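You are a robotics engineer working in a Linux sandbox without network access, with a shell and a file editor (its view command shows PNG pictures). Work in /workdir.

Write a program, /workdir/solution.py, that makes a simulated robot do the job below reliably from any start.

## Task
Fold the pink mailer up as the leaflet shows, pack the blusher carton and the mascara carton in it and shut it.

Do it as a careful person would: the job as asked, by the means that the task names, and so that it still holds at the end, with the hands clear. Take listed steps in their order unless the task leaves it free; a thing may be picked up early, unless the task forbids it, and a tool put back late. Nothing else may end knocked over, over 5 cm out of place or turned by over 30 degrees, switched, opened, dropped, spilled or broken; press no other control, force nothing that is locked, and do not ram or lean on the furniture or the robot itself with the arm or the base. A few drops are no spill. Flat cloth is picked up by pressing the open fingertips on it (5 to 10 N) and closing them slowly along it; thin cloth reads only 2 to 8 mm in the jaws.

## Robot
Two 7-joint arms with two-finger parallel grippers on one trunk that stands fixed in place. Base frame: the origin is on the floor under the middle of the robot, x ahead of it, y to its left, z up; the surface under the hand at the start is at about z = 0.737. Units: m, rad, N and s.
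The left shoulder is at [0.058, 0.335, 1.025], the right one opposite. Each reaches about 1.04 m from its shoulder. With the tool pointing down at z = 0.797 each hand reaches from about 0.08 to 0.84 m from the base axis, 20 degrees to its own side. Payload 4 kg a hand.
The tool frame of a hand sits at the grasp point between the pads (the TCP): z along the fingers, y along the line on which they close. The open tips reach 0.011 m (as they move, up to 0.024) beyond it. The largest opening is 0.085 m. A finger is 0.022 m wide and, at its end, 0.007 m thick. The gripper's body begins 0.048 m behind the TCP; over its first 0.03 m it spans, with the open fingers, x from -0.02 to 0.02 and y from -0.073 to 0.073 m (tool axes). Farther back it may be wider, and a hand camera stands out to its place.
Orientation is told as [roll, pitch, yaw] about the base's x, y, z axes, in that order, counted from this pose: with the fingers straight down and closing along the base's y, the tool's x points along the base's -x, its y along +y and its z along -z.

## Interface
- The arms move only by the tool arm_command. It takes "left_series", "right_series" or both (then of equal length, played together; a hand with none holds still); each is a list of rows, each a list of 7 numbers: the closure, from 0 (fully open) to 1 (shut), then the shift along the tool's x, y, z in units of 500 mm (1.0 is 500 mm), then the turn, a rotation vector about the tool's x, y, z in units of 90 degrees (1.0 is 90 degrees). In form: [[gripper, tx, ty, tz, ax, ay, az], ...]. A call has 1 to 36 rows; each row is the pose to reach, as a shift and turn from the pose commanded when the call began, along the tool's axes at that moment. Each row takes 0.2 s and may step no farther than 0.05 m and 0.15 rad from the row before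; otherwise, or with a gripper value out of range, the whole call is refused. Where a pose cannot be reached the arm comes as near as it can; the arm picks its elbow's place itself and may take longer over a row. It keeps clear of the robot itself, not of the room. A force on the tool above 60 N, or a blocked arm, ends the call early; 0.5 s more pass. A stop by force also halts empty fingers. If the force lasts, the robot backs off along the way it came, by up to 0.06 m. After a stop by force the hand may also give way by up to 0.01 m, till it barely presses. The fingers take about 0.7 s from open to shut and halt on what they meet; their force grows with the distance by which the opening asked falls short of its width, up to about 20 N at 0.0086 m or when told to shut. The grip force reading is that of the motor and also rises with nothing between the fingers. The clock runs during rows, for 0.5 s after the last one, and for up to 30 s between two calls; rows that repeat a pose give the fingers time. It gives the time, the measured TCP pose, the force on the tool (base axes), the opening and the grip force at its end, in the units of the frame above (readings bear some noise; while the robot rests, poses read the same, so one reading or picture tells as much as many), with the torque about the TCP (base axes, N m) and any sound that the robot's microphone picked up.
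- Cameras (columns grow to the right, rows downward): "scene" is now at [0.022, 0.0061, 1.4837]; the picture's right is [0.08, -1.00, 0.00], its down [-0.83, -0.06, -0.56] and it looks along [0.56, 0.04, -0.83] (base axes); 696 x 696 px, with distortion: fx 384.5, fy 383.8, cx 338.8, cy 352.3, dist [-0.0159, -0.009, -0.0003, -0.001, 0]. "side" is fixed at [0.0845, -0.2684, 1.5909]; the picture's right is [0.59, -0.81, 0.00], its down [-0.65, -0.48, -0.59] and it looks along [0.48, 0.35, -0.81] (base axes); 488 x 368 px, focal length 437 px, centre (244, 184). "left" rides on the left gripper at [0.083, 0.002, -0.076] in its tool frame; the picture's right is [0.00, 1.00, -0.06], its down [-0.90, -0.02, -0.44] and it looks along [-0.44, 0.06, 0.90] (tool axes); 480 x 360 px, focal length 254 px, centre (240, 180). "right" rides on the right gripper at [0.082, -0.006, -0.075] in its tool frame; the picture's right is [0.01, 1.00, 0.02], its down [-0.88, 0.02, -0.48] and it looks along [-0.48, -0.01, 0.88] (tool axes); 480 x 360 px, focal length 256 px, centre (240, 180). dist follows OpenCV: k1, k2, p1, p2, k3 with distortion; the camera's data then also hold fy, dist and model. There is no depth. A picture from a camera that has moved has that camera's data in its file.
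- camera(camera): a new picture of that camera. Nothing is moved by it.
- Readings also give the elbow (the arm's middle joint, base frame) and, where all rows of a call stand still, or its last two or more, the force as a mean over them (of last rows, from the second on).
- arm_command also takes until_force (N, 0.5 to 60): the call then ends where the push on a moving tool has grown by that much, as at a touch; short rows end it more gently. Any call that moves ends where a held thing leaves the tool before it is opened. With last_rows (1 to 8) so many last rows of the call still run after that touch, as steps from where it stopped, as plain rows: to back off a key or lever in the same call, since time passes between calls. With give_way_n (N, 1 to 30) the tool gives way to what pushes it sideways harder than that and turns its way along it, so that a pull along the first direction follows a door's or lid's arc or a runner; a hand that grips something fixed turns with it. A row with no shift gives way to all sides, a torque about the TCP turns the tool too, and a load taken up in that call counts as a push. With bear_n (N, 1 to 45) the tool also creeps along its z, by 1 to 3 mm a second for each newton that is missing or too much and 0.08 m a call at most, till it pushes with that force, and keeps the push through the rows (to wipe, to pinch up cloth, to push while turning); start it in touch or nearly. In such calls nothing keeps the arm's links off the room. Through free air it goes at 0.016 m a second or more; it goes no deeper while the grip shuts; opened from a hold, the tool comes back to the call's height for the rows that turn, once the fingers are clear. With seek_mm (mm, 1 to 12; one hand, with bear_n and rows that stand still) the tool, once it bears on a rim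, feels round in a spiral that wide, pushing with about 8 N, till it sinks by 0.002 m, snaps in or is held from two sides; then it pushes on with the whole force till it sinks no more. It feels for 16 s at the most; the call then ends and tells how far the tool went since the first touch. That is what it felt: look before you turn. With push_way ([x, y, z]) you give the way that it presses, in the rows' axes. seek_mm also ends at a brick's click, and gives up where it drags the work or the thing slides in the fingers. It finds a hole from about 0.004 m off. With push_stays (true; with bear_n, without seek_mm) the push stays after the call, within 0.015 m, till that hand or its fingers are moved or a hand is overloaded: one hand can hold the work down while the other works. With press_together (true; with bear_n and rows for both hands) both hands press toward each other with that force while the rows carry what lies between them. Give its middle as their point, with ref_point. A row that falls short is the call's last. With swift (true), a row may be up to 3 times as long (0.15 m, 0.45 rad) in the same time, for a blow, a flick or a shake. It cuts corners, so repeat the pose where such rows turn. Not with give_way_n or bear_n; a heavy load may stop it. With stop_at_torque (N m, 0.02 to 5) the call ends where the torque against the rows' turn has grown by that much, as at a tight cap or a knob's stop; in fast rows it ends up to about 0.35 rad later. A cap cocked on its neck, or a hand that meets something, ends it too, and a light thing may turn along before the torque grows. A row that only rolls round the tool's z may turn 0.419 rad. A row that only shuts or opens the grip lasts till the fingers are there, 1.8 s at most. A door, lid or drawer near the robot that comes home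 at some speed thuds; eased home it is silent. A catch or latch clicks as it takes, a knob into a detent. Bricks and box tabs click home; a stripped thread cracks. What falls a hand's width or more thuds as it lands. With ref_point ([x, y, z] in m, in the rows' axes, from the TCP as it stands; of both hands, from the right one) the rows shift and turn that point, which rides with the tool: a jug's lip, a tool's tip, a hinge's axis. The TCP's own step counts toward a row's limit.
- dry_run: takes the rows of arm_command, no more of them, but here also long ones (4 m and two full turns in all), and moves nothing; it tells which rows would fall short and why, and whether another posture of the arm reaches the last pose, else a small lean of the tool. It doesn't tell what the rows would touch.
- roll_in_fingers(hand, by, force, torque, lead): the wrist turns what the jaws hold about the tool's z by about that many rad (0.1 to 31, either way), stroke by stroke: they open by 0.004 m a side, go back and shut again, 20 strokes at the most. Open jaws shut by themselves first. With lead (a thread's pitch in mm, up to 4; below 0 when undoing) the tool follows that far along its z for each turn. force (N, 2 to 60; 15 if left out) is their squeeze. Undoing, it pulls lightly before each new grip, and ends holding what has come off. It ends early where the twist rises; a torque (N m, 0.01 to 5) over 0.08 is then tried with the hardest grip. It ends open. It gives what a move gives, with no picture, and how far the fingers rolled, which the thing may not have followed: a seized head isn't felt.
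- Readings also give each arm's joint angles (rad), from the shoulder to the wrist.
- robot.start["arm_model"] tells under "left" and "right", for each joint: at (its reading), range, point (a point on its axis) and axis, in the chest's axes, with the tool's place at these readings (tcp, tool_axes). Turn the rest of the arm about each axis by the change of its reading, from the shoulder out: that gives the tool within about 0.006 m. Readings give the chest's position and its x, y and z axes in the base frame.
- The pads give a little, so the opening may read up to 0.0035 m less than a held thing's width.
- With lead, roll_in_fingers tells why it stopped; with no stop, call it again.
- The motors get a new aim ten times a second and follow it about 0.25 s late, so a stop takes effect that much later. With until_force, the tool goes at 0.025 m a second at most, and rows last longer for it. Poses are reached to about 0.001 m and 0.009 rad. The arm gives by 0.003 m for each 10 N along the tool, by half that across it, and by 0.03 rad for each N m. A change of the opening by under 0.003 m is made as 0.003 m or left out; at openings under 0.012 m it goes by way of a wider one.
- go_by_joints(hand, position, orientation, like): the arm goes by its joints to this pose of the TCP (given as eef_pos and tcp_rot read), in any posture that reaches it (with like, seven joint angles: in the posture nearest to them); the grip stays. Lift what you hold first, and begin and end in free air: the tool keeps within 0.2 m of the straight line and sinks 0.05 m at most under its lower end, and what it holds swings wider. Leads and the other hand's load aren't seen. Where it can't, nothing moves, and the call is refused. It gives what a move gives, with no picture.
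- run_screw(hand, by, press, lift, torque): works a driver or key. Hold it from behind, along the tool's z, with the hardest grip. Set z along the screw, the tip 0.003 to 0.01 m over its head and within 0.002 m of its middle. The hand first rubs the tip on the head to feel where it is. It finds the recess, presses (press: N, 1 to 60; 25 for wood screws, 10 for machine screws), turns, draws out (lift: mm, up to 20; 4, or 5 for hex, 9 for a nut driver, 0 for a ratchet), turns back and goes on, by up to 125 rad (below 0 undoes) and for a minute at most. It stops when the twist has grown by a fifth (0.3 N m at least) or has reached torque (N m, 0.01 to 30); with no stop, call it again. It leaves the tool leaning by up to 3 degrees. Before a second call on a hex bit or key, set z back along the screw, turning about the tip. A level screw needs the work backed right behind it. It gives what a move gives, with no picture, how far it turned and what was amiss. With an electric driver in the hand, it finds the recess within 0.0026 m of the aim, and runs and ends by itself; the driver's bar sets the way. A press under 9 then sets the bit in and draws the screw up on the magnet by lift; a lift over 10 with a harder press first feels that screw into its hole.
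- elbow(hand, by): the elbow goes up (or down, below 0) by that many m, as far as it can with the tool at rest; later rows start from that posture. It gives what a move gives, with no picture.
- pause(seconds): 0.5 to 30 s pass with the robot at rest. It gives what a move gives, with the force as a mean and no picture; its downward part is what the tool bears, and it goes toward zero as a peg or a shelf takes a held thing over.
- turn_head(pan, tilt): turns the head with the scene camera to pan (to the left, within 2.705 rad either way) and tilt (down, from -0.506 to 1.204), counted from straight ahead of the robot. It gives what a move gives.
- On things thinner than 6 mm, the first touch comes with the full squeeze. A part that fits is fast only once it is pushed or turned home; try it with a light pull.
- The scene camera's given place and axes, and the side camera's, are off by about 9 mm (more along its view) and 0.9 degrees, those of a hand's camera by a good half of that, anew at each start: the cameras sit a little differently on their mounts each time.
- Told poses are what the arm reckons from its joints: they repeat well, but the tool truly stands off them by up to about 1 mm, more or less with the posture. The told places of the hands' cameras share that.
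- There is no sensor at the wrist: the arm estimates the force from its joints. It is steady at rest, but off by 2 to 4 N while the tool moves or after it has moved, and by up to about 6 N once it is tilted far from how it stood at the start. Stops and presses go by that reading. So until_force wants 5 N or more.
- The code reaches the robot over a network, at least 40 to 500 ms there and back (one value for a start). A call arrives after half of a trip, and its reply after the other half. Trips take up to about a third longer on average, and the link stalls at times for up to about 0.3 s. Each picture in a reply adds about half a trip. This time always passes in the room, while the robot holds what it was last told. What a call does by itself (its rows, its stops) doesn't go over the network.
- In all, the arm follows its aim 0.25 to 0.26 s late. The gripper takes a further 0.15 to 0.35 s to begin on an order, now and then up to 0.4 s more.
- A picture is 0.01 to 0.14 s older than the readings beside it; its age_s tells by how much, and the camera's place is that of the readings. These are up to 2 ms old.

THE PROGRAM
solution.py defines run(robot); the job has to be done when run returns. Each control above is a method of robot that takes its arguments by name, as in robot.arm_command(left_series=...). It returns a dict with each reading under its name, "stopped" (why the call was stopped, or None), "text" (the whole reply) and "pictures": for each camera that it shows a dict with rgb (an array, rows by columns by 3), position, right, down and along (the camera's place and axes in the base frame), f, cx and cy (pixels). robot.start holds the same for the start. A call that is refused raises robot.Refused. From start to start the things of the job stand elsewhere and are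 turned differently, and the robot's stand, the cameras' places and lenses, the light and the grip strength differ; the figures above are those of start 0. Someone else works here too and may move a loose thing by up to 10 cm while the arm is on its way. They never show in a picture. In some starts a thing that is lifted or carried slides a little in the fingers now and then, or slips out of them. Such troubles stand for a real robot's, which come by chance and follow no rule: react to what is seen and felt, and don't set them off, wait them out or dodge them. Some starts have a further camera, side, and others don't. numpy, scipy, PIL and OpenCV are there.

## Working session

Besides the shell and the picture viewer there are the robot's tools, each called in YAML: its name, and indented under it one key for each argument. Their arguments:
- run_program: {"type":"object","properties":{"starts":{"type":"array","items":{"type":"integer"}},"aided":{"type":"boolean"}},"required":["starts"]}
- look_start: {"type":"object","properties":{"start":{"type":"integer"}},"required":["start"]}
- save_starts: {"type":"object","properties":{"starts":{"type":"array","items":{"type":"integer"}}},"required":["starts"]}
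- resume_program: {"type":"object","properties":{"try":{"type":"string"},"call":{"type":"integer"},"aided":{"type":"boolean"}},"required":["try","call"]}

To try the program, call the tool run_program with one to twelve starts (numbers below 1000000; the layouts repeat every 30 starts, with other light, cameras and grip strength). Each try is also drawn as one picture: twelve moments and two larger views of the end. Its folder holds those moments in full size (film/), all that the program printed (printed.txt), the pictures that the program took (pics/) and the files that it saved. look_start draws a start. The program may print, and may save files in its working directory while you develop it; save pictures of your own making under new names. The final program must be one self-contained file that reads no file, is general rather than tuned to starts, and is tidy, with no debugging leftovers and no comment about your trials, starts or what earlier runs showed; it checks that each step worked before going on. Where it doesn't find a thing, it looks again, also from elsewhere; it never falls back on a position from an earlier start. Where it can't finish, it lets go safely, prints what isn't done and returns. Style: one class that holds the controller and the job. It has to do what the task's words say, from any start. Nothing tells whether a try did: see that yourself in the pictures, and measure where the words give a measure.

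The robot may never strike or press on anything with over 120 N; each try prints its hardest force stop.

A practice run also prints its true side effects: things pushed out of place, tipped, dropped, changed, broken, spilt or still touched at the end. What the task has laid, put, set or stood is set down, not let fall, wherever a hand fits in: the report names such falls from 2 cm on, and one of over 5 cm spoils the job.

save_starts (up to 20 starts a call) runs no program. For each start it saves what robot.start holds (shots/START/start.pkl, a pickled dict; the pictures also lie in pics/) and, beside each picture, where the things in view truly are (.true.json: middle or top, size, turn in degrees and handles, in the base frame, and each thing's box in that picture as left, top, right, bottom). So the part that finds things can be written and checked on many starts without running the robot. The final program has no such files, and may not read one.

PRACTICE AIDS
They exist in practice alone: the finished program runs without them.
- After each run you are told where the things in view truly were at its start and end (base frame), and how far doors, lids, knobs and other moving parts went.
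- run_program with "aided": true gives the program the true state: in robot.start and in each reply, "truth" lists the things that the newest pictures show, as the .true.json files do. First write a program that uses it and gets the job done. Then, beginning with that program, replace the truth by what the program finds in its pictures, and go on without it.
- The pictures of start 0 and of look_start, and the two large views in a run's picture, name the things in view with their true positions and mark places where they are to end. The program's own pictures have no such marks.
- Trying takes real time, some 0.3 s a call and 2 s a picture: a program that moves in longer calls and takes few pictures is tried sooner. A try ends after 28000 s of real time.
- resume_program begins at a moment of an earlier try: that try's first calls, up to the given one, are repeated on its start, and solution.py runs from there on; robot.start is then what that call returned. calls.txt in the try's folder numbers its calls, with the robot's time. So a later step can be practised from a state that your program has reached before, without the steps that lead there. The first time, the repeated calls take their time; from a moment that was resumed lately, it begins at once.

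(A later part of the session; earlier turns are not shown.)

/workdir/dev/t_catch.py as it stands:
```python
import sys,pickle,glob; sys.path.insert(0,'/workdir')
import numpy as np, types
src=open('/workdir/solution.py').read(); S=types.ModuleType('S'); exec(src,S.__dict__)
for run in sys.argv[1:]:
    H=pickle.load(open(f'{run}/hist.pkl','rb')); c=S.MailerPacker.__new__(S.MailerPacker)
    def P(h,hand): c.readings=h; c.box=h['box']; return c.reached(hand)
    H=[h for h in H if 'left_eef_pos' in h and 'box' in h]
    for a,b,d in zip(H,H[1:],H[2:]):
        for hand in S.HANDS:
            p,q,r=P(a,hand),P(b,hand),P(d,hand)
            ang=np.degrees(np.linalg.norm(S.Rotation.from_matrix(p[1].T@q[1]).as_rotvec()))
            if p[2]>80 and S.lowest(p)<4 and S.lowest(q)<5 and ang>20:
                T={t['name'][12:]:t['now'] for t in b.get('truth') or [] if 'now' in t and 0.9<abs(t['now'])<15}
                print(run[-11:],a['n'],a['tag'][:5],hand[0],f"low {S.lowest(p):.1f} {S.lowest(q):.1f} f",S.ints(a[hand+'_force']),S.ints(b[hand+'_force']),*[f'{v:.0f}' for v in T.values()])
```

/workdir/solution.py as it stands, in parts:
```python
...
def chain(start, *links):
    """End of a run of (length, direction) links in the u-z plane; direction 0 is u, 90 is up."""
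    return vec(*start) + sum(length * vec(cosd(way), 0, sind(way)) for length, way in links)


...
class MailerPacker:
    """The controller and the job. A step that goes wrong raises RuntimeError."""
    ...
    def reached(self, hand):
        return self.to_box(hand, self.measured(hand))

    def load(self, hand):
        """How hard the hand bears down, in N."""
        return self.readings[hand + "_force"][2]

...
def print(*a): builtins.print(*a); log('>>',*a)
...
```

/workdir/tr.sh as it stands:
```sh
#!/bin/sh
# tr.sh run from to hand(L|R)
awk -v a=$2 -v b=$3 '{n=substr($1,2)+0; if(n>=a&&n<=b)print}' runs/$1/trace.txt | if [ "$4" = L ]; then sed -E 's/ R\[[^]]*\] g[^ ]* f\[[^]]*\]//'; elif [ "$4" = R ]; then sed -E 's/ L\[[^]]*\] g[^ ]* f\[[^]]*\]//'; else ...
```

run_program:
  starts: [2,8,1,3,4,6,7,9]
  aided: true

```text
start 2: the program ran to its end; ended at 515 s after 249 calls; force stops 0; side effects: none; picture: runs/039_start2/film.png
truly, at the start (base frame, m): pink mailer middle [0.543, 0.098, 0.737], turned -121.0 degrees; blusher carton middle [0.704, -0.27, 0.744], turned -108.0 degrees; pink mailer inside top [0.546, 0.096, 0.738], turned -121.0 degrees; mascara carton middle [0.751, 0.316, 0.744], turned 76.0 degrees; pink mailer left front ear middle [0.528, 0.232, 0.737], turned to -0.0 degrees (shut 90.0, open 0.0); pink mailer front wall middle [0.472, 0.14, 0.737], turned to 0.0 degrees (shut 90.0, open 0.0); soap dispenser middle [0.559, -0.408, 0.818], turned 14.0 degrees; pink mailer left outer wall middle [0.604, 0.201, 0.737], turned to -0.0 degrees (shut 90.0, open 0.0); pink mailer left wall top middle [0.622, 0.231, 0.737], turned to -0.0 degrees (shut 90.0, open 0.0); pink mailer left inner wall middle [0.639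, 0.26, 0.737], turned to -0.0 degrees (shut 90.0, open 0.0); pink mailer right front ear middle [0.418, 0.047, 0.737], turned to -0.0 degrees (shut 90.0, open 0.0); pink mailer left back ear middle [0.668, 0.149, 0.737], turned to 0.0 degrees (shut 90.0, open 0.0); pink mailer back wall middle [0.614, 0.055, 0.737], turned to -0.0 degrees (shut 90.0, open 0.0); pink mailer right outer wall middle [0.481, -0.005, 0.737], turned to -0.0 degrees (shut 90.0, open 0.0)
truly, at the end (base frame, m): pink mailer middle [0.539, 0.038, 0.737], turned -90.0 degrees; blusher carton middle [0.704, -0.27, 0.744], turned -108.0 degrees; pink mailer inside top [0.543, 0.038, 0.738], turned -90.0 degrees; mascara carton middle [0.751, 0.316, 0.744], turned 76.0 degrees; pink mailer right lid wing middle [0.616, -0.062, 0.843], turned to 0.0 degrees (shut 90.0, open 0.0); pink mailer left lid wing middle [0.616, 0.139, 0.843], turned to 0.1 degrees (shut 90.0, open 0.0); pink mailer left inner wall middle [0.539, 0.214, 0.771], turned to 1.5 degrees (shut 90.0, open 0.0); pink mailer left wall top middle [0.539, 0.192, 0.745], turned to 42.3 degrees (shut 90.0, open 0.0); pink mailer right inner wall middle [0.539, -0.15, 0.737], turned to 0.0 degrees (shut 90.0, open 0.0); pink mailer right wall top middle [0.539, -0.117, 0.737], turned to 0.4 degrees (shut 90.0, open 0.0); pink mailer right back ear middle [0.569, -0.048, 0.767], turned to 85.5 degrees (shut 90.0, open 0.0); pink mailer right front ear middle [0.509, -0.048, 0.767], turned to 85.6 degrees (shut 90.0, open 0.0); pink mailer left front ear middle [0.509, 0.126, 0.767], turned to 83.6 degrees (shut 90.0, open 0.0); pink mailer left back ear middle [0.569, 0.125, 0.767], turned to 85.7 degrees (shut 90.0, open 0.0);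 pink mailer left outer wall middle [0.539, 0.158, 0.74], turned to 5.3 degrees (shut 90.0, open 0.0); pink mailer right outer wall middle [0.539, -0.082, 0.737], turned to -0.0 degrees (shut 90.0, open 0.0)
truly, parts that move: pink mailer left front ear turns from 90 (shut) to 0 (open) degrees: -0 at the start, -27.9 to 147.8 on the way, 83.6 at the end; pink mailer front wall turns from 90 (shut) to 0 (open) degrees: 0 at the start, 0 to 147 on the way, 88.2 at the end; pink mailer left outer wall turns from 90 (shut) to 0 (open) degrees: -0 at the start, -0 to 5.3 on the way, 5.3 at the end; pink mailer left wall top turns from 90 (shut) to 0 (open) degrees: -0 at the start, -0 to 42.3 on the way, 42.3 at the end; pink mailer left inner wall turns from 90 (shut) to 0 (open) degrees: -0 at the start, -0 to 4.6 on the way, 1.5 at the end; pink mailer right front ear turns from 90 (shut) to 0 (open) degrees: -0 at the start, -27.9 to 151.2 on the way, 85.6 at the end; pink mailer left back ear turns from 90 (shut) to 0 (open) degrees: 0 at the start, -50.9 to 149.2 on the way, 85.7 at the end; pink mailer back wall turns from 90 (shut) to 0 (open) degrees: -0 at the start, -0 to 152.7 on the way, 88.1 at the end
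Setback: the fold did not take.
Setback: the fold did not take.
Setback: the fold did not take.
Setback: the fold did not take.
Stopped: the fold did not take. Not done: lock the left side wall, lock the right side wall, fold the left wing, fold the right wing, fold the flap, pack the mascara, pack the blusher, shut the lid.

start 8: the program ran to its end; ended at 410 s after 216 calls; force stops 0; side effects: none; picture: runs/039_start8/film.png
truly, at the start (base frame, m): pink mailer middle [0.331, -0.046, 0.737], turned -87.0 degrees; blusher carton middle [0.517, -0.373, 0.744], turned -76.0 degrees; pink mailer inside top [0.335, -0.046, 0.739], turned -87.0 degrees; mascara carton middle [0.483, 0.328, 0.745], turned 33.0 degrees; pink mailer right lid wing middle [0.5, -0.138, 0.737], turned to 0.0 degrees (shut 90.0, open 0.0); pink mailer right back ear middle [0.418, -0.15, 0.737], turned to 0.0 degrees (shut 90.0, open 0.0); pink mailer right inner wall middle [0.34, -0.235, 0.737], turned to -0.0 degrees (shut 90.0, open 0.0); pink mailer right wall top middle [0.339, -0.201, 0.737], turned to -0.0 degrees (shut 90.0, open 0.0); pink mailer right outer wall middle [0.337, -0.166, 0.737], turned to -0.0 degrees (shut 90.0, open 0.0); pink mailer left back ear middle [0.407, 0.065, 0.737], turned to 0.0 degrees (shut 90.0, open 0.0); pink mailer left lid wing middle [0.49, 0.062, 0.737], turned to 0.0 degrees (shut 90.0, open 0.0); pink mailer lid middle [0.495, -0.038, 0.737], turned to -0.0 degrees (shut 90.0, open 0.0); pink mailer back wall middle [0.414, -0.042, 0.737], turned to -0.0 degrees (shut 90.0, open 0.0); pink mailer left wall top middle [0.324, 0.108, 0.737], turned to -0.0 degrees (shut 90.0, open 0.0); pink mailer left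 inner wall middle [0.322, 0.142, 0.737], turned to -0.0 degrees (shut 90.0, open 0.0); pink mailer left outer wall middle [0.325, 0.074, 0.737], turned to -0.0 degrees (shut 90.0, open 0.0)
truly, at the end (base frame, m): pink mailer middle [0.412, -0.031, 0.737], turned -93.0 degrees; blusher carton middle [0.517, -0.373, 0.744], turned -76.0 degrees; pink mailer inside top [0.416, -0.032, 0.739], turned -93.0 degrees; mascara carton middle [0.483, 0.328, 0.745], turned 33.0 degrees; pink mailer right lid wing middle [0.492, -0.136, 0.841], turned to 0.3 degrees (shut 90.0, open 0.0); pink mailer left lid wing middle [0.502, 0.064, 0.841], turned to 0.0 degrees (shut 90.0, open 0.0); pink mailer left wall top middle [0.418, 0.095, 0.79], turned to 43.1 degrees (shut 90.0, open 0.0); pink mailer left inner wall middle [0.417, 0.065, 0.801], turned to 70.8 degrees (shut 90.0, open 0.0); pink mailer left outer wall middle [0.417, 0.076, 0.762], turned to 51.9 degrees (shut 90.0, open 0.0); pink mailer right inner wall middle [0.403, -0.22, 0.737], turned to -0.0 degrees (shut 90.0, open 0.0); pink mailer right back ear middle [0.439, -0.12, 0.769], turned to 83.9 degrees (shut 90.0, open 0.0); pink mailer right wall top middle [0.404, -0.186, 0.737], turned to 0.4 degrees (shut 90.0, open 0.0); pink mailer right front ear middle [0.377, -0.116, 0.769], turned to 86.1 degrees (shut 90.0, open 0.0); pink mailer left back ear middle [0.448, 0.054, 0.769], turned to 83.4 degrees (shut 90.0, open 0.0); pink mailer left front ear middle [0.385, 0.057, 0.769], turned to 84.1 degrees (shut 90.0, open 0.0); pink mailer right outer wall middle [0.406, -0.151, 0.737], turned to 0.0 degrees (shut 90.0, open 0.0)
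truly, parts that move: pink mailer right lid wing turns from 90 (shut) to 0 (open) degrees: 0 at the start, -1.6 to 3 on the way, 0.3 at the end; pink mailer right back ear turns from 90 (shut) to 0 (open) degrees: 0 at the start, -56.4 to 148.6 on the way, 83.9 at the end; pink mailer right inner wall turns from 90 (shut) to 0 (open) degrees: -0 at the start, -0 to -0 on the way, -0 at the end; pink mailer right wall top turns from 90 (shut) to 0 (open) degrees: -0 at the start, -0 to 0.4 on the way, 0.4 at the end; pink mailer right outer wall turns from 90 (shut) to 0 (open) degrees: -0 at the start, -0 to -0 on the way, 0 at the end; pink mailer left back ear turns from 90 (shut) to 0 (open) degrees: 0 at the start, -56.4 to 148 on the way, 83.4 at the end; pink mailer left lid wing turns from 90 (shut) to 0 (open) degrees: 0 at the start, 0 to 0 on the way, 0 at the end; pink mailer lid turns from 90 (shut) to 0 (open) degrees: -0 at the start, -64.2 to 6 on the way, -30.8 at the end
Setback: the fold did not take.
Setback: the fold did not take.
Setback: the fold did not take.
Setback: the fold did not take.
Stopped: the fold did not take. Not done: lock the left side wall, lock the right side wall, fold the left wing, fold the right wing, fold the flap, pack the mascara, pack the blusher, shut the lid.

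start 1: the program ran to its end; ended at 483 s after 224 calls; force stops 0; side effects: none; picture: runs/039_start1/film.png
truly, at the start (base frame, m): pink mailer middle [0.374, 0.126, 0.742], turned -76.0 degrees; blusher carton middle [0.535, -0.281, 0.749], turned -93.0 degrees; pink mailer inside top [0.378, 0.127, 0.744], turned -76.0 degrees; mascara carton middle [0.506, 0.375, 0.75], turned -100.0 degrees; pink mailer right inner wall middle [0.419, -0.058, 0.742], turned to -0.0 degrees (shut 90.0, open 0.0); pink mailer right back ear middle [0.479, 0.041, 0.742], turned to 0.0 degrees (shut 90.0, open 0.0); pink mailer right wall top middle [0.411, -0.025, 0.742], turned to -0.0 degrees (shut 90.0, open 0.0); pink mailer right lid wing middle [0.557, 0.068, 0.742], turned to 0.0 degrees (shut 90.0, open 0.0); pink mailer right outer wall middle [0.403, 0.009, 0.742], turned to -0.0 degrees (shut 90.0, open 0.0); pink mailer left back ear middle [0.428, 0.25, 0.742], turned to 0.0 degrees (shut 90.0, open 0.0); pink mailer left lid wing middle [0.51, 0.262, 0.742], turned to 0.0 degrees (shut 90.0, open 0.0); pink mailer left wall top middle [0.337, 0.276, 0.742], turned to -0.0 degrees (shut 90.0, open 0.0); pink mailer left inner wall middle [0.329, 0.309, 0.742], turned to -0.0 degrees (shut 90.0, open 0.0); pink mailer left outer wall middle [0.345, 0.242, 0.742], turned to -0.0 degrees (shut 90.0, open 0.0); pink mailer right front ear middle [0.32, 0.002, 0.742], turned to -0.0 degrees (shut 90.0, open 0.0); pink mailer back wall middle [0.455, 0.146, 0.742], turned to -0.0 degrees (shut 90.0, open 0.0)
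truly, at the end (base frame, m): pink mailer middle [0.415, 0.037, 0.742], turned -86.0 degrees; blusher carton middle [0.535, -0.281, 0.749], turned -93.0 degrees; pink mailer inside top [0.419, 0.037, 0.744], turned -86.0 degrees; mascara carton middle [0.506, 0.375, 0.75], turned -100.0 degrees; pink mailer left lid wing middle [0.491, 0.142, 0.847], turned to 0.2 degrees (shut 90.0, open 0.0); pink mailer right lid wing middle [0.504, -0.057, 0.847], turned to 0.0 degrees (shut 90.0, open 0.0); pink mailer left wall top middle [0.407, 0.164, 0.795], turned to 44.5 degrees (shut 90.0, open 0.0); pink mailer left inner wall middle [0.409, 0.134, 0.806], turned to 69.2 degrees (shut 90.0, open 0.0); pink mailer left outer wall middle [0.408, 0.145, 0.767], turned to 51.8 degrees (shut 90.0, open 0.0); pink mailer right inner wall middle [0.428, -0.151, 0.742], turned to -0.0 degrees (shut 90.0, open 0.0); pink mailer left back ear middle [0.44, 0.126, 0.774], turned to 85.4 degrees (shut 90.0, open 0.0); pink mailer left front ear middle [0.378, 0.12, 0.774], turned to 88.5 degrees (shut 90.0, open 0.0); pink mailer right wall top middle [0.425, -0.117, 0.742], turned to 0.4 degrees (shut 90.0, open 0.0); pink mailer right back ear middle [0.452, -0.048, 0.774], turned to 84.8 degrees (shut 90.0, open 0.0); pink mailer right front ear middle [0.39, -0.051, 0.774], turned to 87.2 degrees (shut 90.0, open 0.0); pink mailer right outer wall middle [0.423, -0.083, 0.742], turned to -0.0 degrees (shut 90.0, open 0.0)
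truly, parts that move: pink mailer right inner wall turns from 90 (shut) to 0 (open) degrees: -0 at the start, -0 to -0 on the way, -0 at the end; pink mailer right back ear turns from 90 (shut) to 0 (open) degrees: 0 at the start, -52.9 to 147 on the way, 84.8 at the end; pink mailer right wall top turns from 90 (shut) to 0 (open) degrees: -0 at the start, -0 to 0.5 on the way, 0.4 at the end; pink mailer right lid wing turns from 90 (shut) to 0 (open) degrees: 0 at the start, 0 to 0 on the way, 0 at the end; pink mailer right outer wall turns from 90 (shut) to 0 (open) degrees: -0 at the start, -0 to 0.1 on the way, -0 at the end; pink mailer left back ear turns from 90 (shut) to 0 (open) degrees: 0 at the start, -52.9 to 149.3 on the way, 85.4 at the end; pink mailer left lid wing turns from 90 (shut) to 0 (open) degrees: 0 at the start, -2.9 to 2.9 on the way, 0.2 at the end; pink mailer left wall top turns from 90 (shut) to 0 (open) degrees: -0 at the start, -0 to 98.5 on the way, 44.5 at the end
Setback: the fold did not take.
Setback: the fold did not take.
Setback: the fold did not take.
Setback: the fold did not take.
Stopped: the fold did not take. Not done: lock the left side wall, lock the right side wall, fold the left wing, fold the right wing, fold the flap, pack the mascara, pack the blusher, shut the lid.

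start 3: the program ran to its end; ended at 485 s after 221 calls; force stops 0; side effects: none; picture: runs/039_start3/film.png
truly, at the start (base frame, m): pink mailer middle [0.385, -0.13, 0.732], turned -73.0 degrees; blusher carton middle [0.567, -0.378, 0.739], turned -86.0 degrees; pink mailer inside top [0.388, -0.129, 0.733], turned -73.0 degrees; mascara carton middle [0.535, 0.204, 0.739], turned -18.0 degrees; pink mailer left back ear middle [0.431, -0.004, 0.732], turned to 0.0 degrees (shut 90.0, open 0.0); pink mailer left lid wing middle [0.513, 0.013, 0.732], turned to 0.0 degrees (shut 90.0, open 0.0); pink mailer right inner wall middle [0.439, -0.311, 0.732], turned to -0.0 degrees (shut 90.0, open 0.0); pink mailer right wall top middle [0.429, -0.279, 0.732], turned to -0.0 degrees (shut 90.0, open 0.0); pink mailer right outer wall middle [0.419, -0.245, 0.732], turned to -0.0 degrees (shut 90.0, open 0.0); pink mailer left inner wall middle [0.33, 0.05, 0.732], turned to -0.0 degrees (shut 90.0, open 0.0); pink mailer left wall top middle [0.34, 0.018, 0.732], turned to -0.0 degrees (shut 90.0, open 0.0); pink mailer right back ear middle [0.494, -0.21, 0.732], turned to 0.0 degrees (shut 90.0, open 0.0); pink mailer left outer wall middle [0.35, -0.015, 0.732], turned to -0.0 degrees (shut 90.0, open 0.0); pink mailer right front ear middle [0.338, -0.257, 0.732], turned to -0.0 degrees (shut 90.0, open 0.0); pink mailer right lid wing middle [0.571, -0.179, 0.732], turned to 0.0 degrees (shut 90.0, open 0.0); pink mailer lid middle [0.542, -0.083, 0.732], turned to -0.0 degrees (shut 90.0, open 0.0)
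truly, at the end (base frame, m): pink mailer middle [0.445, -0.036, 0.732], turned -105.0 degrees; blusher carton middle [0.567, -0.378, 0.739], turned -86.0 degrees; pink mailer inside top [0.449, -0.037, 0.733], turned -105.0 degrees; mascara carton middle [0.535, 0.204, 0.739], turned -18.0 degrees; pink mailer left inner wall middle [0.487, 0.118, 0.787], turned to 1.9 degrees (shut 90.0, open 0.0); pink mailer right lid wing middle [0.498, -0.154, 0.837], turned to 0.3 degrees (shut 90.0, open 0.0); pink mailer left lid wing middle [0.55, 0.039, 0.837], turned to 0.0 degrees (shut 90.0, open 0.0); pink mailer left wall top middle [0.484, 0.108, 0.755], turned to 51.0 degrees (shut 90.0, open 0.0); pink mailer right inner wall middle [0.396, -0.218, 0.732], turned to -0.0 degrees (shut 90.0, open 0.0); pink mailer right wall top middle [0.404, -0.186, 0.732], turned to 0.4 degrees (shut 90.0, open 0.0); pink mailer right back ear middle [0.452, -0.129, 0.763], turned to 83.6 degrees (shut 90.0, open 0.0); pink mailer right front ear middle [0.394, -0.112, 0.762], turned to 87.1 degrees (shut 90.0, open 0.0); pink mailer left back ear middle [0.497, 0.04, 0.763], turned to 85.1 degrees (shut 90.0, open 0.0); pink mailer left front ear middle [0.439, 0.055, 0.762], turned to 85.0 degrees (shut 90.0, open 0.0); pink mailer left outer wall middle [0.476, 0.078, 0.742], turned to 18.7 degrees (shut 90.0, open 0.0); pink mailer right outer wall middle [0.414, -0.152, 0.732], turned to -0.0 degrees (shut 90.0, open 0.0)
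truly, parts that move: pink mailer left back ear turns from 90 (shut) to 0 (open) degrees: 0 at the start, -47.4 to 149.7 on the way, 85.1 at the end; pink mailer left lid wing turns from 90 (shut) to 0 (open) degrees: 0 at the start, 0 to 0 on the way, 0 at the end; pink mailer right inner wall turns from 90 (shut) to 0 (open) degrees: -0 at the start, -0 to -0 on the way, -0 at the end; pink mailer right wall top turns from 90 (shut) to 0 (open) degrees: -0 at the start, -0 to 0.4 on the way, 0.4 at the end; pink mailer right outer wall turns from 90 (shut) to 0 (open) degrees: -0 at the start, -0 to -0 on the way, -0 at the end; pink mailer left inner wall turns from 90 (shut) to 0 (open) degrees: -0 at the start, -0 to 12.7 on the way, 1.9 at the end; pink mailer left wall top turns from 90 (shut) to 0 (open) degrees: -0 at the start, -0 to 92.4 on the way, 51 at the end; pink mailer right back ear turns from 90 (shut) to 0 (open) degrees: 0 at the start, -47.4 to 147.5 on the way, 83.6 at the end
Setback: the fold did not take.
Setback: the fold did not take.
Setback: the fold did not take.
Setback: the fold did not take.
Stopped: the fold did not take. Not done: lock the left side wall, lock the right side wall, fold the left wing, fold the right wing, fold the flap, pack the mascara, pack the blusher, shut the lid.

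start 4: the program ran to its end; ended at 443 s after 229 calls; force stops 0; side effects: none; picture: runs/039_start4/film.png
truly, at the start (base frame, m): pink mailer middle [0.515, 0.035, 0.747], turned -90.0 degrees; blusher carton middle [0.611, -0.309, 0.754], turned -93.0 degrees; pink mailer inside top [0.519, 0.035, 0.748], turned -90.0 degrees; mascara carton middle [0.698, 0.335, 0.754], turned -109.0 degrees; pink mailer right front ear middle [0.434, -0.073, 0.747], turned to -0.0 degrees (shut 90.0, open 0.0); pink mailer right wall top middle [0.516, -0.12, 0.747], turned to -0.0 degrees (shut 90.0, open 0.0); pink mailer right outer wall middle [0.516, -0.085, 0.747], turned to -0.0 degrees (shut 90.0, open 0.0); pink mailer right inner wall middle [0.516, -0.154, 0.747], turned to -0.0 degrees (shut 90.0, open 0.0); pink mailer left inner wall middle [0.515, 0.223, 0.747], turned to -0.0 degrees (shut 90.0, open 0.0); pink mailer left wall top middle [0.515, 0.189, 0.747], turned to -0.0 degrees (shut 90.0, open 0.0); pink mailer left outer wall middle [0.515, 0.155, 0.747], turned to -0.0 degrees (shut 90.0, open 0.0); pink mailer left front ear middle [0.433, 0.142, 0.747], turned to -0.0 degrees (shut 90.0, open 0.0); pink mailer front wall middle [0.433, 0.034, 0.747], turned to 0.0 degrees (shut 90.0, open 0.0); pink mailer right back ear middle [0.597, -0.073, 0.747], turned to 0.0 degrees (shut 90.0, open 0.0); pink mailer left back ear middle [0.597, 0.142, 0.747], turned to 0.0 degrees (shut 90.0, open 0.0); pink mailer back wall middle [0.598, 0.035, 0.747], turned to -0.0 degrees (shut 90.0, open 0.0)
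truly, at the end (base frame, m): pink mailer middle [0.578, 0.035, 0.747], turned -101.0 degrees; blusher carton middle [0.611, -0.309, 0.754], turned -93.0 degrees; pink mailer inside top [0.582, 0.035, 0.748], turned -101.0 degrees; mascara carton middle [0.698, 0.335, 0.754], turned -109.0 degrees; pink mailer left inner wall middle [0.608, 0.184, 0.813], turned to 1.6 degrees (shut 90.0, open 0.0); pink mailer right lid wing middle [0.638, -0.079, 0.852], turned to 0.0 degrees (shut 90.0, open 0.0); pink mailer left lid wing middle [0.678, 0.117, 0.852], turned to 0.4 degrees (shut 90.0, open 0.0); pink mailer left wall top middle [0.607, 0.177, 0.78], turned to 49.8 degrees (shut 90.0, open 0.0); pink mailer right inner wall middle [0.541, -0.15, 0.747], turned to -0.0 degrees (shut 90.0, open 0.0); pink mailer left outer wall middle [0.601, 0.15, 0.762], turned to 27.7 degrees (shut 90.0, open 0.0); pink mailer right back ear middle [0.591, -0.056, 0.778], turned to 83.7 degrees (shut 90.0, open 0.0); pink mailer right wall top middle [0.547, -0.116, 0.747], turned to 0.4 degrees (shut 90.0, open 0.0); pink mailer right front ear middle [0.531, -0.044, 0.778], turned to 85.4 degrees (shut 90.0, open 0.0); pink mailer left back ear middle [0.625, 0.114, 0.778], turned to 85.3 degrees (shut 90.0, open 0.0); pink mailer left front ear middle [0.566, 0.126, 0.778], turned to 85.3 degrees (shut 90.0, open 0.0); pink mailer right outer wall middle [0.554, -0.082, 0.747], turned to -0.0 degrees (shut 90.0, open 0.0)
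truly, parts that move: pink mailer right front ear turns from 90 (shut) to 0 (open) degrees: -0 at the start, -28.2 to 151.5 on the way, 85.4 at the end; pink mailer right wall top turns from 90 (shut) to 0 (open) degrees: -0 at the start, -0 to 0.4 on the way, 0.4 at the end; pink mailer right outer wall turns from 90 (shut) to 0 (open) degrees: -0 at the start, -0 to -0 on the way, -0 at the end; pink mailer right inner wall turns from 90 (shut) to 0 (open) degrees: -0 at the start, -0 to -0 on the way, -0 at the end; pink mailer left inner wall turns from 90 (shut) to 0 (open) degrees: -0 at the start, -0 to 11.8 on the way, 1.6 at the end; pink mailer left wall top turns from 90 (shut) to 0 (open) degrees: -0 at the start, -0 to 88.1 on the way, 49.8 at the end; pink mailer left outer wall turns from 90 (shut) to 0 (open) degrees: -0 at the start, -0.1 to 58.5 on the way, 27.7 at the end; pink mailer left front ear turns from 90 (shut) to 0 (open) degrees: -0 at the start, -28.2 to 149.8 on the way, 85.3 at the end
Setback: the fold did not take.
Setback: the fold did not take.
Setback: the fold did not take.
Setback: the fold did not take.
Stopped: the fold did not take. Not done: lock the left side wall, lock the right side wall, fold the left wing, fold the right wing, fold the flap, pack the mascara, pack the blusher, shut the lid.

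start 6: the program ran to its end; ended at 573 s after 255 calls; force stops 0; side effects: none; picture: runs/039_start6/film.png
truly, at the start (base frame, m): pink mailer middle [0.369, -0.038, 0.743], turned -101.0 degrees; blusher carton middle [0.529, -0.274, 0.75], turned -74.0 degrees; pink mailer inside top [0.373, -0.039, 0.744], turned -101.0 degrees; mascara carton middle [0.499, 0.38, 0.75], turned -35.0 degrees; pink mailer right lid wing middle [0.512, -0.167, 0.743], turned to 0.0 degrees (shut 90.0, open 0.0); pink mailer right back ear middle [0.429, -0.159, 0.743], turned to 0.0 degrees (shut 90.0, open 0.0); pink mailer left inner wall middle [0.404, 0.147, 0.743], turned to -0.0 degrees (shut 90.0, open 0.0); pink mailer lid middle [0.531, -0.069, 0.743], turned to -0.0 degrees (shut 90.0, open 0.0); pink mailer left wall top middle [0.398, 0.114, 0.743], turned to -0.0 degrees (shut 90.0, open 0.0); pink mailer right wall top middle [0.34, -0.19, 0.743], turned to -0.0 degrees (shut 90.0, open 0.0); pink mailer right outer wall middle [0.347, -0.156, 0.743], turned to -0.0 degrees (shut 90.0, open 0.0); pink mailer right inner wall middle [0.334, -0.224, 0.743], turned to -0.0 degrees (shut 90.0, open 0.0); pink mailer back wall middle [0.451, -0.054, 0.743], turned to -0.0 degrees (shut 90.0, open 0.0); pink mailer tuck flap middle [0.607, -0.083, 0.743], turned to -0.0 degrees (shut 90.0, open 0.0); pink mailer left back ear middle [0.469, 0.052, 0.743], turned to 0.0 degrees (shut 90.0, open 0.0); pink mailer left outer wall middle [0.391, 0.08, 0.743], turned to -0.0 degrees (shut 90.0, open 0.0)
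truly, at the end (base frame, m): pink mailer middle [0.409, -0.096, 0.743], turned -92.0 degrees; blusher carton middle [0.529, -0.274, 0.75], turned -74.0 degrees; pink mailer inside top [0.413, -0.096, 0.744], turned -92.0 degrees; mascara carton middle [0.499, 0.38, 0.75], turned -35.0 degrees; pink mailer right inner wall middle [0.404, -0.225, 0.82], turned to 17.3 degrees (shut 90.0, open 0.0); pink mailer left inner wall middle [0.414, 0.047, 0.791], turned to 55.6 degrees (shut 90.0, open 0.0); pink mailer left lid wing middle [0.502, 0.001, 0.845], turned to -0.0 degrees (shut 90.0, open 0.0); pink mailer right lid wing middle [0.494, -0.199, 0.845], turned to 0.3 degrees (shut 90.0, open 0.0); pink mailer right wall top middle [0.403, -0.232, 0.787], turned to 47.2 degrees (shut 90.0, open 0.0); pink mailer left wall top middle [0.415, 0.056, 0.76], turned to 41.8 degrees (shut 90.0, open 0.0); pink mailer right outer wall middle [0.404, -0.208, 0.763], turned to 39.9 degrees (shut 90.0, open 0.0); pink mailer left back ear middle [0.446, -0.004, 0.775], turned to 68.5 degrees (shut 90.0, open 0.0); pink mailer right back ear middle [0.438, -0.184, 0.775], turned to 83.9 degrees (shut 90.0, open 0.0); pink mailer left front ear middle [0.38, -0.008, 0.775], turned to 84.9 degrees (shut 90.0, open 0.0); pink mailer right front ear middle [0.373, -0.18, 0.775], turned to 87.4 degrees (shut 90.0, open 0.0); pink mailer left outer wall middle [0.414, 0.023, 0.75], turned to 12.8 degrees (shut 90.0, open 0.0)
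truly, parts that move: pink mailer right lid wing turns from 90 (shut) to 0 (open) degrees: 0 at the start, -0.6 to 3.2 on the way, 0.3 at the end; pink mailer right back ear turns from 90 (shut) to 0 (open) degrees: 0 at the start, -54.1 to 147.5 on the way, 83.9 at the end; pink mailer left inner wall turns from 90 (shut) to 0 (open) degrees: -0 at the start, -0 to 117.8 on the way, 55.6 at the end; pink mailer lid turns from 90 (shut) to 0 (open) degrees: -0 at the start, -63.8 to 5.9 on the way, -31.6 at the end; pink mailer left wall top turns from 90 (shut) to 0 (open) degrees: -0 at the start, -0 to 96.1 on the way, 41.8 at the end; pink mailer right wall top turns from 90 (shut) to 0 (open) degrees: -0 at the start, -0 to 87.8 on the way, 47.2 at the end; pink mailer right outer wall turns from 90 (shut) to 0 (open) degrees: -0 at the start, -0 to 80.1 on the way, 39.9 at the end; pink mailer right inner wall turns from 90 (shut) to 0 (open) degrees: -0 at the start, -0 to 35.8 on the way, 17.3 at the end
Setback: the fold did not take.
Setback: the fold did not take.
Setback: the holding hand missed the side wall.
Setback: the holding hand missed the side wall.
Setback: the holding hand missed the side wall.
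Setback: the holding hand missed the side wall.
Stopped: the holding hand missed the side wall. Not done: lock the right side wall, fold the left wing, fold the right wing, fold the flap, pack the mascara, pack the blusher, shut the lid.

start 7: the program ran to its end; ended at 438 s after 220 calls; force stops 0; side effects: none; picture: runs/039_start7/film.png
truly, at the start (base frame, m): pink mailer middle [0.413, 0.0, 0.733], turned -85.0 degrees; blusher carton middle [0.576, -0.409, 0.74], turned -77.0 degrees; pink mailer inside top [0.417, 0.0, 0.734], turned -85.0 degrees; mascara carton middle [0.556, 0.193, 0.74], turned 144.0 degrees; pink mailer left back ear middle [0.485, 0.114, 0.733], turned to 0.0 degrees (shut 90.0, open 0.0); pink mailer left lid wing middle [0.568, 0.114, 0.733], turned to 0.0 degrees (shut 90.0, open 0.0); pink mailer left wall top middle [0.399, 0.154, 0.733], turned to -0.0 degrees (shut 90.0, open 0.0); pink mailer right inner wall middle [0.429, -0.188, 0.733], turned to -0.0 degrees (shut 90.0, open 0.0); pink mailer left inner wall middle [0.396, 0.188, 0.733], turned to -0.0 degrees (shut 90.0, open 0.0); pink mailer left outer wall middle [0.402, 0.12, 0.733], turned to -0.0 degrees (shut 90.0, open 0.0); pink mailer right wall top middle [0.426, -0.154, 0.733], turned to -0.0 degrees (shut 90.0, open 0.0); pink mailer back wall middle [0.496, 0.007, 0.733], turned to -0.0 degrees (shut 90.0, open 0.0); pink mailer lid middle [0.577, 0.014, 0.733], turned to -0.0 degrees (shut 90.0, open 0.0); pink mailer right outer wall middle [0.423, -0.12, 0.733], turned to -0.0 degrees (shut 90.0, open 0.0); pink mailer right back ear middle [0.504, -0.1, 0.733], turned to 0.0 degrees (shut 90.0, open 0.0); pink mailer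 tuck flap middle [0.654, 0.021, 0.733], turned to -0.0 degrees (shut 90.0, open 0.0)
truly, at the end (base frame, m): pink mailer middle [0.444, -0.021, 0.733], turned -93.0 degrees; blusher carton middle [0.576, -0.409, 0.74], turned -77.0 degrees; pink mailer inside top [0.448, -0.022, 0.734], turned -93.0 degrees; mascara carton middle [0.556, 0.193, 0.74], turned 144.0 degrees; pink mailer right lid wing middle [0.523, -0.125, 0.837], turned to 0.3 degrees (shut 90.0, open 0.0); pink mailer left lid wing middle [0.532, 0.075, 0.837], turned to 0.0 degrees (shut 90.0, open 0.0); pink mailer left wall top middle [0.45, 0.105, 0.786], turned to 44.7 degrees (shut 90.0, open 0.0); pink mailer left inner wall middle [0.449, 0.075, 0.796], turned to 70.9 degrees (shut 90.0, open 0.0); pink mailer right inner wall middle [0.436, -0.21, 0.733], turned to -0.0 degrees (shut 90.0, open 0.0); pink mailer left outer wall middle [0.449, 0.086, 0.758], turned to 51.9 degrees (shut 90.0, open 0.0); pink mailer right back ear middle [0.472, -0.11, 0.764], turned to 84.1 degrees (shut 90.0, open 0.0); pink mailer right wall top middle [0.438, -0.176, 0.733], turned to 0.3 degrees (shut 90.0, open 0.0); pink mailer right front ear middle [0.41, -0.106, 0.764], turned to 86.6 degrees (shut 90.0, open 0.0); pink mailer left back ear middle [0.479, 0.065, 0.764], turned to 83.6 degrees (shut 90.0, open 0.0); pink mailer left front ear middle [0.418, 0.066, 0.764], turned to 85.6 degrees (shut 90.0, open 0.0); pink mailer right outer wall middle [0.439, -0.141, 0.733], turned to -0.0 degrees (shut 90.0, open 0.0)
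truly, parts that move: pink mailer left back ear turns from 90 (shut) to 0 (open) degrees: 0 at the start, -49.1 to 147.6 on the way, 83.6 at the end; pink mailer left lid wing turns from 90 (shut) to 0 (open) degrees: 0 at the start, 0 to 0 on the way, 0 at the end; pink mailer left wall top turns from 90 (shut) to 0 (open) degrees: -0 at the start, -0 to 98.4 on the way, 44.7 at the end; pink mailer right inner wall turns from 90 (shut) to 0 (open) degrees: -0 at the start, -0 to -0 on the way, -0 at the end; pink mailer left inner wall turns from 90 (shut) to 0 (open) degrees: -0 at the start, -0 to 118.8 on the way, 70.9 at the end; pink mailer left outer wall turns from 90 (shut) to 0 (open) degrees: -0 at the start, -0 to 90.4 on the way, 51.9 at the end; pink mailer right wall top turns from 90 (shut) to 0 (open) degrees: -0 at the start, -0 to 0.4 on the way, 0.3 at the end; pink mailer back wall turns from 90 (shut) to 0 (open) degrees: -0 at the start, -0 to 152.2 on the way, 86.1 at the end
Setback: the fold did not take.
Setback: the fold did not take.
Setback: the fold did not take.
Setback: the fold did not take.
Stopped: the fold did not take. Not done: lock the left side wall, lock the right side wall, fold the left wing, fold the right wing, fold the flap, pack the mascara, pack the blusher, shut the lid.

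start 9: the program ran to its end; ended at 543 s after 293 calls; force stops 0; side effects: none; picture: runs/039_start9/film.png
truly, at the start (base frame, m): pink mailer middle [0.461, 0.049, 0.746], turned -84.0 degrees; blusher carton middle [0.636, -0.319, 0.753], turned -85.0 degrees; pink mailer inside top [0.465, 0.05, 0.748], turned -84.0 degrees; mascara carton middle [0.609, 0.329, 0.754], turned 21.0 degrees; pink mailer right inner wall middle [0.48, -0.138, 0.746], turned to -0.0 degrees (shut 90.0, open 0.0); pink mailer right wall top middle [0.477, -0.105, 0.746], turned to -0.0 degrees (shut 90.0, open 0.0); pink mailer right outer wall middle [0.473, -0.07, 0.746], turned to -0.0 degrees (shut 90.0, open 0.0); pink mailer right back ear middle [0.553, -0.049, 0.746], turned to 0.0 degrees (shut 90.0, open 0.0); pink mailer right front ear middle [0.391, -0.066, 0.746], turned to -0.0 degrees (shut 90.0, open 0.0); pink mailer left inner wall middle [0.443, 0.237, 0.746], turned to -0.0 degrees (shut 90.0, open 0.0); pink mailer left wall top middle [0.446, 0.204, 0.746], turned to -0.0 degrees (shut 90.0, open 0.0); pink mailer right lid wing middle [0.635, -0.034, 0.746], turned to 0.0 degrees (shut 90.0, open 0.0); pink mailer left outer wall middle [0.449, 0.169, 0.746], turned to -0.0 degrees (shut 90.0, open 0.0); pink mailer left back ear middle [0.532, 0.165, 0.746], turned to 0.0 degrees (shut 90.0, open 0.0); ribbed beaker middle [0.598, -0.467, 0.82], turned -47.0 degrees; pink mailer left front ear middle [0.369, 0.148, 0.746], turned to -0.0 degrees (shut 90.0, open 0.0)
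truly, at the end (base frame, m): pink mailer middle [0.523, -0.139, 0.746], turned -83.0 degrees; blusher carton middle [0.636, -0.319, 0.753], turned -85.0 degrees; pink mailer inside top [0.527, -0.138, 0.748], turned -83.0 degrees; mascara carton middle [0.609, 0.329, 0.754], turned 21.0 degrees; pink mailer right inner wall middle [0.54, -0.27, 0.823], turned to 12.7 degrees (shut 90.0, open 0.0); pink mailer left inner wall middle [0.505, 0.0, 0.797], turned to 56.4 degrees (shut 90.0, open 0.0); pink mailer left lid wing middle [0.6, -0.028, 0.847], turned to 0.3 degrees (shut 90.0, open 0.0); pink mailer right lid wing middle [0.626, -0.226, 0.847], turned to -0.1 degrees (shut 90.0, open 0.0); pink mailer right wall top middle [0.541, -0.275, 0.789], turned to 48.3 degrees (shut 90.0, open 0.0); pink mailer left wall top middle [0.503, 0.011, 0.766], turned to 42.9 degrees (shut 90.0, open 0.0); ribbed beaker middle [0.598, -0.467, 0.82], turned -47.0 degrees; pink mailer right outer wall middle [0.538, -0.251, 0.766], turned to 38.7 degrees (shut 90.0, open 0.0); pink mailer left back ear middle [0.544, -0.048, 0.779], turned to 84.0 degrees (shut 90.0, open 0.0); pink mailer left front ear middle [0.474, -0.058, 0.781], turned to 85.2 degrees (shut 90.0, open 0.0); pink mailer right front ear middle [0.497, -0.23, 0.781], turned to 84.9 degrees (shut 90.0, open 0.0); pink mailer right back ear middle [0.567, -0.221, 0.779], turned to 82.9 degrees (shut 90.0, open 0.0)
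truly, parts that move: pink mailer right inner wall turns from 90 (shut) to 0 (open) degrees: -0 at the start, -0 to 28.3 on the way, 12.7 at the end; pink mailer right wall top turns from 90 (shut) to 0 (open) degrees: -0 at the start, -0 to 90.1 on the way, 48.3 at the end; pink mailer right outer wall turns from 90 (shut) to 0 (open) degrees: -0 at the start, -0 to 78.1 on the way, 38.7 at the end; pink mailer right back ear turns from 90 (shut) to 0 (open) degrees: 0 at the start, -53 to 147.6 on the way, 82.9 at the end; pink mailer right front ear turns from 90 (shut) to 0 (open) degrees: -0 at the start, -24.9 to 151.1 on the way, 84.9 at the end; pink mailer left inner wall turns from 90 (shut) to 0 (open) degrees: -0 at the start, -0 to 118.9 on the way, 56.4 at the end; pink mailer left wall top turns from 90 (shut) to 0 (open) degrees: -0 at the start, -0 to 96.9 on the way, 42.9 at the end; pink mailer right lid wing turns from 90 (shut) to 0 (open) degrees: 0 at the start, -0.1 to 0 on the way, -0.1 at the end
Setback: the fold did not take.
Setback: the fold did not take.
Setback: the fold did not take.
Setback: the holding hand missed the side wall.
Setback: the holding hand missed the side wall.
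Setback: the holding hand missed the side wall.
Setback: the holding hand missed the side wall.
Stopped: the holding hand missed the side wall. Not done: lock the right side wall, fold the left wing, fold the right wing, fold the flap, pack the mascara, pack the blusher, shut the lid.
```

```bash
cd /workdir && for s in 2 8 3 4 6; do echo "== $s"; grep -E "side wall|click" runs/039_start$s/log.txt | grep -v ">>" | head -4 | cut -c1-160; done; ./tr.sh 039_start8 141 152 L; python dev/t_catch.py runs/039* | grep -v front | cut -c8- | head -40
```

```text
== 2
#164 t342 side wall F=88 B=88 lO=4 lT=39 |off [0 -0 -1] moved [1 0 -0] q0.89 lO~14 lT~18 lI~6 cf 0.92/2
#192 t400 side wall  |off [-0 -0 -0] moved [1 1 -0] q0.90 lO~12 lT~24 lI~6 cf 0.92/3
#220 t457 side wall lT=41 |off [0 -0 -1] moved [1 1 0] q0.88 lO~12 lT~30 lI~6 cf 0.92/3
#248 t512 side wall  |off [1 -1 -0] moved [1 1 -0] q0.90 lBE~91 lO~12 lT~30 cf 0.91/2
== 8
#135 t270 side wall F=87 B=88 lO=40 lT=44 lI=30 |off [0 -1 1] moved [0 0 -0] q0.89 lT~54 lI~18 cf 0.89/1
#156 t305 side wall lO=52 lT=51 lI=66 |off [0 -2 -0] moved [1 1 -0] q0.85 lT~78 lI~48 cf 0.88/1
#175 t339 side wall B=85 lFE=89 lBE=89 lO=90 lT=70 lI=107 |off [0 -1 -0] moved [-0 0 -0] q0.88 lFE~85 lT~92 lI~87 cf 0.84/1
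#194 t373 side wall lFE=85 lBE=84 lO=52 lT=49 lI=67 |off [0 -1 -0] moved [0 2 -0] q0.86 lT~42 lI~84 cf 0.86/1
== 3
#135 t303 side wall F=88 B=87 lO=26 lT=47 |off [-0 -0 0] moved [1 -0 -0] q0.89 lT~36 lI~12 cf 0.88/1
#163 t362 side wall lO=22 |off [-1 0 0] moved [10 -0 -4] q0.88 lT~42 cf 0.87/1
#192 t422 side wall lT=50 |off [-1 0 -0] moved [11 -0 -4] q0.84 lBE~90 lT~42 cf 0.89/1
#220 t481 side wall lO=19 |off [-1 -0 0] moved [10 -2 -4] q0.80 lBE~90 lO~24 lT~42 cf 0.88/2
== 4
#141 t276 side wall F=88 B=87 lO=27 lT=48 |off [0 -1 -0] moved [1 1 -0] q0.95 lT~36 lI~12 cf 0.93/1
#170 t331 side wall  |off [0 -1 -0] moved [11 2 -4] q0.94 lT~36 lI~12 cf 0.90/1
#199 t386 side wall  |off [-0 -0 -0] moved [12 -0 -4] q0.94 lBE~90 lT~36 lI~13 cf 0.92/1
#228 t440 side wall  |off [0 -1 0] moved [11 -0 -4] q0.90 lBE~90 lT~36 lI~13 cf 0.94/1
== 6
#137 t321 side wall F=87 B=88 lO=45 lT=48 lI=38 |off [-1 -1 -0] moved [0 -0 -0] q0.87 lT~66 lI~18 cf 0.88/1
#157 t361 side wall lO=52 lI=66 |off [-0 -2 0] moved [1 0 -0] q0.84 lT~84 lI~42 cf 0.88/0
#178 t404 side wall  |off [-1 -1 0] moved [-0 1 -0] q0.86 lT~60 lI~72 cf 0.86/1
#199 t448 side wall lFE=89 lBE=89 lO=90 lT=70 lI=107 |off [-0 -1 0] moved [-0 0 -0] q0.86 lFE~85 lT~90 lI~87 cf 0.87/1
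#141 L[0 72 61] g41.6/0 f[0 1 -3] B=86 lFE=89 lBE=89 lO=86 lT=56 lI=34 |off [0 -1 1]
#142 L[1 77 15] g29.6/1 f[-1 1 0] lO=89 lT=98 lI=63 |off [0 -1 1]
#143 L[1 84 15] g9.2/37 f[1 -4 4] lT=62 lI=118 |off [1 -1 1]
#144 L[1 87 13] g30.0/0 f[0 -0 -2] lT=70 lI=109 |off [1 -1 1]
#145 L[1 84 76] g0.0/29 f[0 1 -1]  |off [1 -1 1]
#146 L[0 84 68] g0.0/29 f[-4 6 20]  |off [1 -1 1]
#147 L[0 84 67] g0.0/29 f[-4 7 25]  |off [1 -1 1]
#148 L[0 84 67] g0.0/29 f[-5 7 29]  |off [1 -1 1]
#149 L[0 84 67] g0.0/29 f[-5 8 33]  |off [1 -1 1]
#150 L[0 84 67] g0.0/29 f[-6 9 36]  |off [1 -1 1]
#151 L[0 84 67] g0.0/27 f[-7 11 44]  |off [1 -1 1]
#152 L[1 84 96] g0.0/29 f[1 1 -1]  |off [1 -1 -0]
art1 35 back  l low 0.3 0.1 f [6 4 -1] [3 1 0] -3 2 2
art1 130 side  l low 0.1 0.2 f [-3 13 0] [-2 8 -1] 4 4
art2 58 back  l low -0.1 -0.2 f [5 0 2] [2 3 1] 2 2
art2 154 side  l low -0.3 -0.0 f [-1 13 4] [-0 9 2] 5 4
art2 182 side  l low 0.2 0.4 f [0 2 0] [1 -1 1] 1 3
art2 210 side  l low 0.3 0.6 f [-1 2 1] [2 0 1] 1 4
art2 238 side  l low -0.0 1.2 f [-1 2 1] [0 1 1] 2 4
art3 33 back  r low -0.0 0.7 f [9 -2 1] [6 -2 -0] 2 3
art3 125 side  l low 0.1 0.5 f [-1 11 4] [-3 8 1] 4 4
art4 35 back  l low 0.8 0.4 f [9 1 0] [7 1 0] -2 2 3
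art4 131 side  l low -0.1 -0.1 f [0 8 3] [-3 6 2] 5 4
art4 189 side  l low 3.8 4.8 f [-3 3 17] [-10 9 20] 7
art6 33 back  r low 0.1 0.2 f [9 -2 -1] [6 -2 -1] 2 3
art6 127 side  l low -0.1 0.9 f [1 10 2] [1 10 1] 4 4
art6 207 side  r low 0.1 0.1 f [-1 -7 1] [-2 -2 1] 2 2 2
art7 33 back  r low 0.4 0.1 f [10 -6 1] [3 -6 -1] -2 2 3
art7 128 side  l low 0.1 0.0 f [1 12 4] [0 8 1] 5 4
art8 33 back  r low 0.1 0.2 f [9 -4 -0] [8 -3 0] -2 2 3
art8 125 side  l low 0.0 0.2 f [-0 10 4] [0 8 1] 3 3 2
art9 36 back  l low 0.3 0.1 f [8 1 1] [2 0 2] 2 3
art9 133 side  l low -0.0 0.5 f [-1 7 2] [-0 6 0] 4 4 1
art9 237 side  r low 0.3 -0.1 f [-1 -5 3] [-0 -4 2] 2 2 3
```

```bash
cd /workdir && cat > dev/t_tab.py <<'E'
import sys,pickle; import numpy as np, types
src=open('/workdir/solution.py').read(); S=types.ModuleType('S'); exec(src,S.__dict__)
for run in sys.argv[1:]:
    H=pickle.load(open(f'{run}/hist.pkl','rb')); c=S.MailerPacker.__new__(S.MailerPacker)
    def P(h,hand): c.readings=h; c.box=h['box']; return c.reached(hand)
    H=[h for h in H if 'left_eef_pos' in h and 'box' in h]
    def st(h,hand):
        T={t['name'][12:]:t['now'] for t in h.get('truth') or [] if 'now' in t}
        a=[T.get(f'{hand} {k}',np.nan) for k in ('outer wall','wall top','inner wall')]
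        o=a[0] if a[0]==a[0] else 89.6
        p=S.chain((88,0,1.5),(63.5,o),(6.2,o+a[1]),(62.3,o+a[1]+a[2]))
        return f"{a[0]:.1f}/{a[1]:.0f}/{a[2]:.0f} v{p[0]:.2f}"+('*' if 'click' in h['text'] else '')
    for i,h in enumerate(H[:-4]):
        for hand in S.HANDS:
            if h['tag']=='side wall' and 6<P(h,hand)[2]<13 and P(h,hand)[0][2]<25 and P(H[i+1],hand)[2]>25:
                print(run[5:],h['n'],hand[0],' | '.join(st(g,hand) for g in (h,H[i+2],H[i+3])))
E
python dev/t_tab.py runs/036* runs/037* runs/038* runs/039*
```

```text
036_start13 151 l 89.9/69/110 v81.01 | 89.7/77/102 v81.10 | 90.4/94/85 v81.05*
036_start2 165 l 90.0/70/110 v82.28 | 89.7/75/104 v81.04 | 90.4/93/86 v81.15*
036_start8 136 l 90.0/70/110 v82.28 | 89.6/80/100 v81.05 | 90.4/94/85 v81.05*
036_start8 162 r 90.0/71/109 v82.24 | 89.7/78/101 v81.07 | 90.3/94/85 v81.05*
037_start13 12 r 89.9/73/107 v82.30 | 89.6/79/100 v81.06 | 90.4/94/85 v81.05*
038_start0 139 l 89.9/73/107 v82.28 | 89.6/79/100 v81.07 | 90.4/94/85 v81.05*
038_start0 166 r 90.2/72/108 v82.21 | 89.7/78/102 v81.09 | 90.4/94/85 v81.05*
038_start13 170 l 90.0/72/109 v82.33 | 89.7/76/104 v81.03 | 90.4/93/86 v81.04*
038_start13 196 r 90.0/73/107 v82.29 | 89.7/77/102 v81.11 | 90.4/94/85 v81.16*
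038_start17 139 l 90.0/69/111 v82.32 | 89.7/76/103 v81.01 | 90.4/94/85 v81.16*
038_start17 166 r 90.0/69/111 v82.33 | 89.7/78/101 v81.08 | 90.4/94/85 v81.05*
038_start2 215 l -0.0/137/34 v85.35 | 0.3/nan/27 vnan | 0.4/nan/27 vnan
038_start5 140 l 89.9/72/108 v82.21 | 89.6/79/100 v81.06 | 90.4/94/85 v81.05*
038_start5 168 r 89.9/73/108 v82.30 | 89.6/80/100 v81.15 | 90.4/94/85 v81.16*
038_start8 137 l 90.3/62/118 v82.20 | 89.8/69/109 v80.58 | 90.4/69/110 v80.56
038_start8 153 l 90.3/62/118 v82.20 | 89.7/70/108 v79.06 | 90.4/69/108 v79.13
038_start8 179 r 90.0/69/111 v82.31 | 89.6/78/101 v81.07 | 90.4/94/85 v81.16*
039_start1 149 l 90.2/64/115 v82.17 | 89.7/70/107 v78.73 | 90.4/69/108 v78.70
039_start1 168 l 90.2/64/116 v82.22 | 51.9/52/65 v64.76 | 54.0/48/71 v62.21
039_start1 189 l 90.2/64/116 v82.21 | 51.9/51/65 v64.81 | 53.9/48/71 v62.31
039_start1 210 l 90.2/64/116 v82.20 | 51.9/51/66 v64.84 | 54.3/47/72 v61.98
039_start6 145 l 90.3/62/117 v82.26 | 89.6/70/105 v77.20 | 89.8/70/105 v77.29
039_start6 165 l 90.3/62/118 v82.29 | 89.8/70/108 v79.81 | 90.2/69/108 v79.69
039_start6 186 l 90.3/62/118 v82.18 | 89.7/70/108 v79.16 | 90.4/69/108 v79.03
039_start7 146 l 90.3/62/118 v82.20 | 89.7/70/107 v78.30 | 90.4/69/107 v78.27
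039_start7 166 l 90.3/61/118 v82.21 | 89.7/70/108 v79.38 | 90.4/69/108 v79.25
039_start7 185 l 90.3/61/119 v82.13 | 89.7/70/107 v78.30 | 90.4/69/107 v78.27
039_start7 206 l 90.3/61/119 v82.23 | 89.6/70/106 v77.53 | 57.8/48/69 v58.01
039_start8 143 l 90.3/62/118 v82.19 | 89.8/70/109 v80.47 | 90.4/69/109 v80.45
039_start8 164 l 90.3/62/118 v82.19 | 89.8/70/108 v79.92 | 90.3/69/108 v79.79
039_start8 183 l 90.3/61/118 v82.21 | 89.8/70/109 v80.14 | 90.4/69/109 v80.12
039_start8 202 l 90.3/61/118 v82.21 | 51.9/49/67 v65.09 | 53.9/47/71 v62.49
039_start9 152 l 90.3/61/118 v82.21 | 65.3/51/66 v49.55 | 52.6/52/67 v63.43
039_start9 174 l 90.4/61/119 v82.23 | 89.8/70/108 v80.03 | 90.3/69/109 v79.91
039_start9 196 l 90.3/61/119 v82.22 | 89.8/70/108 v80.03 | 90.0/70/108 v79.90
039_start9 217 l 90.3/62/118 v82.29 | 89.7/70/107 v78.62 | 90.4/69/108 v78.49
```

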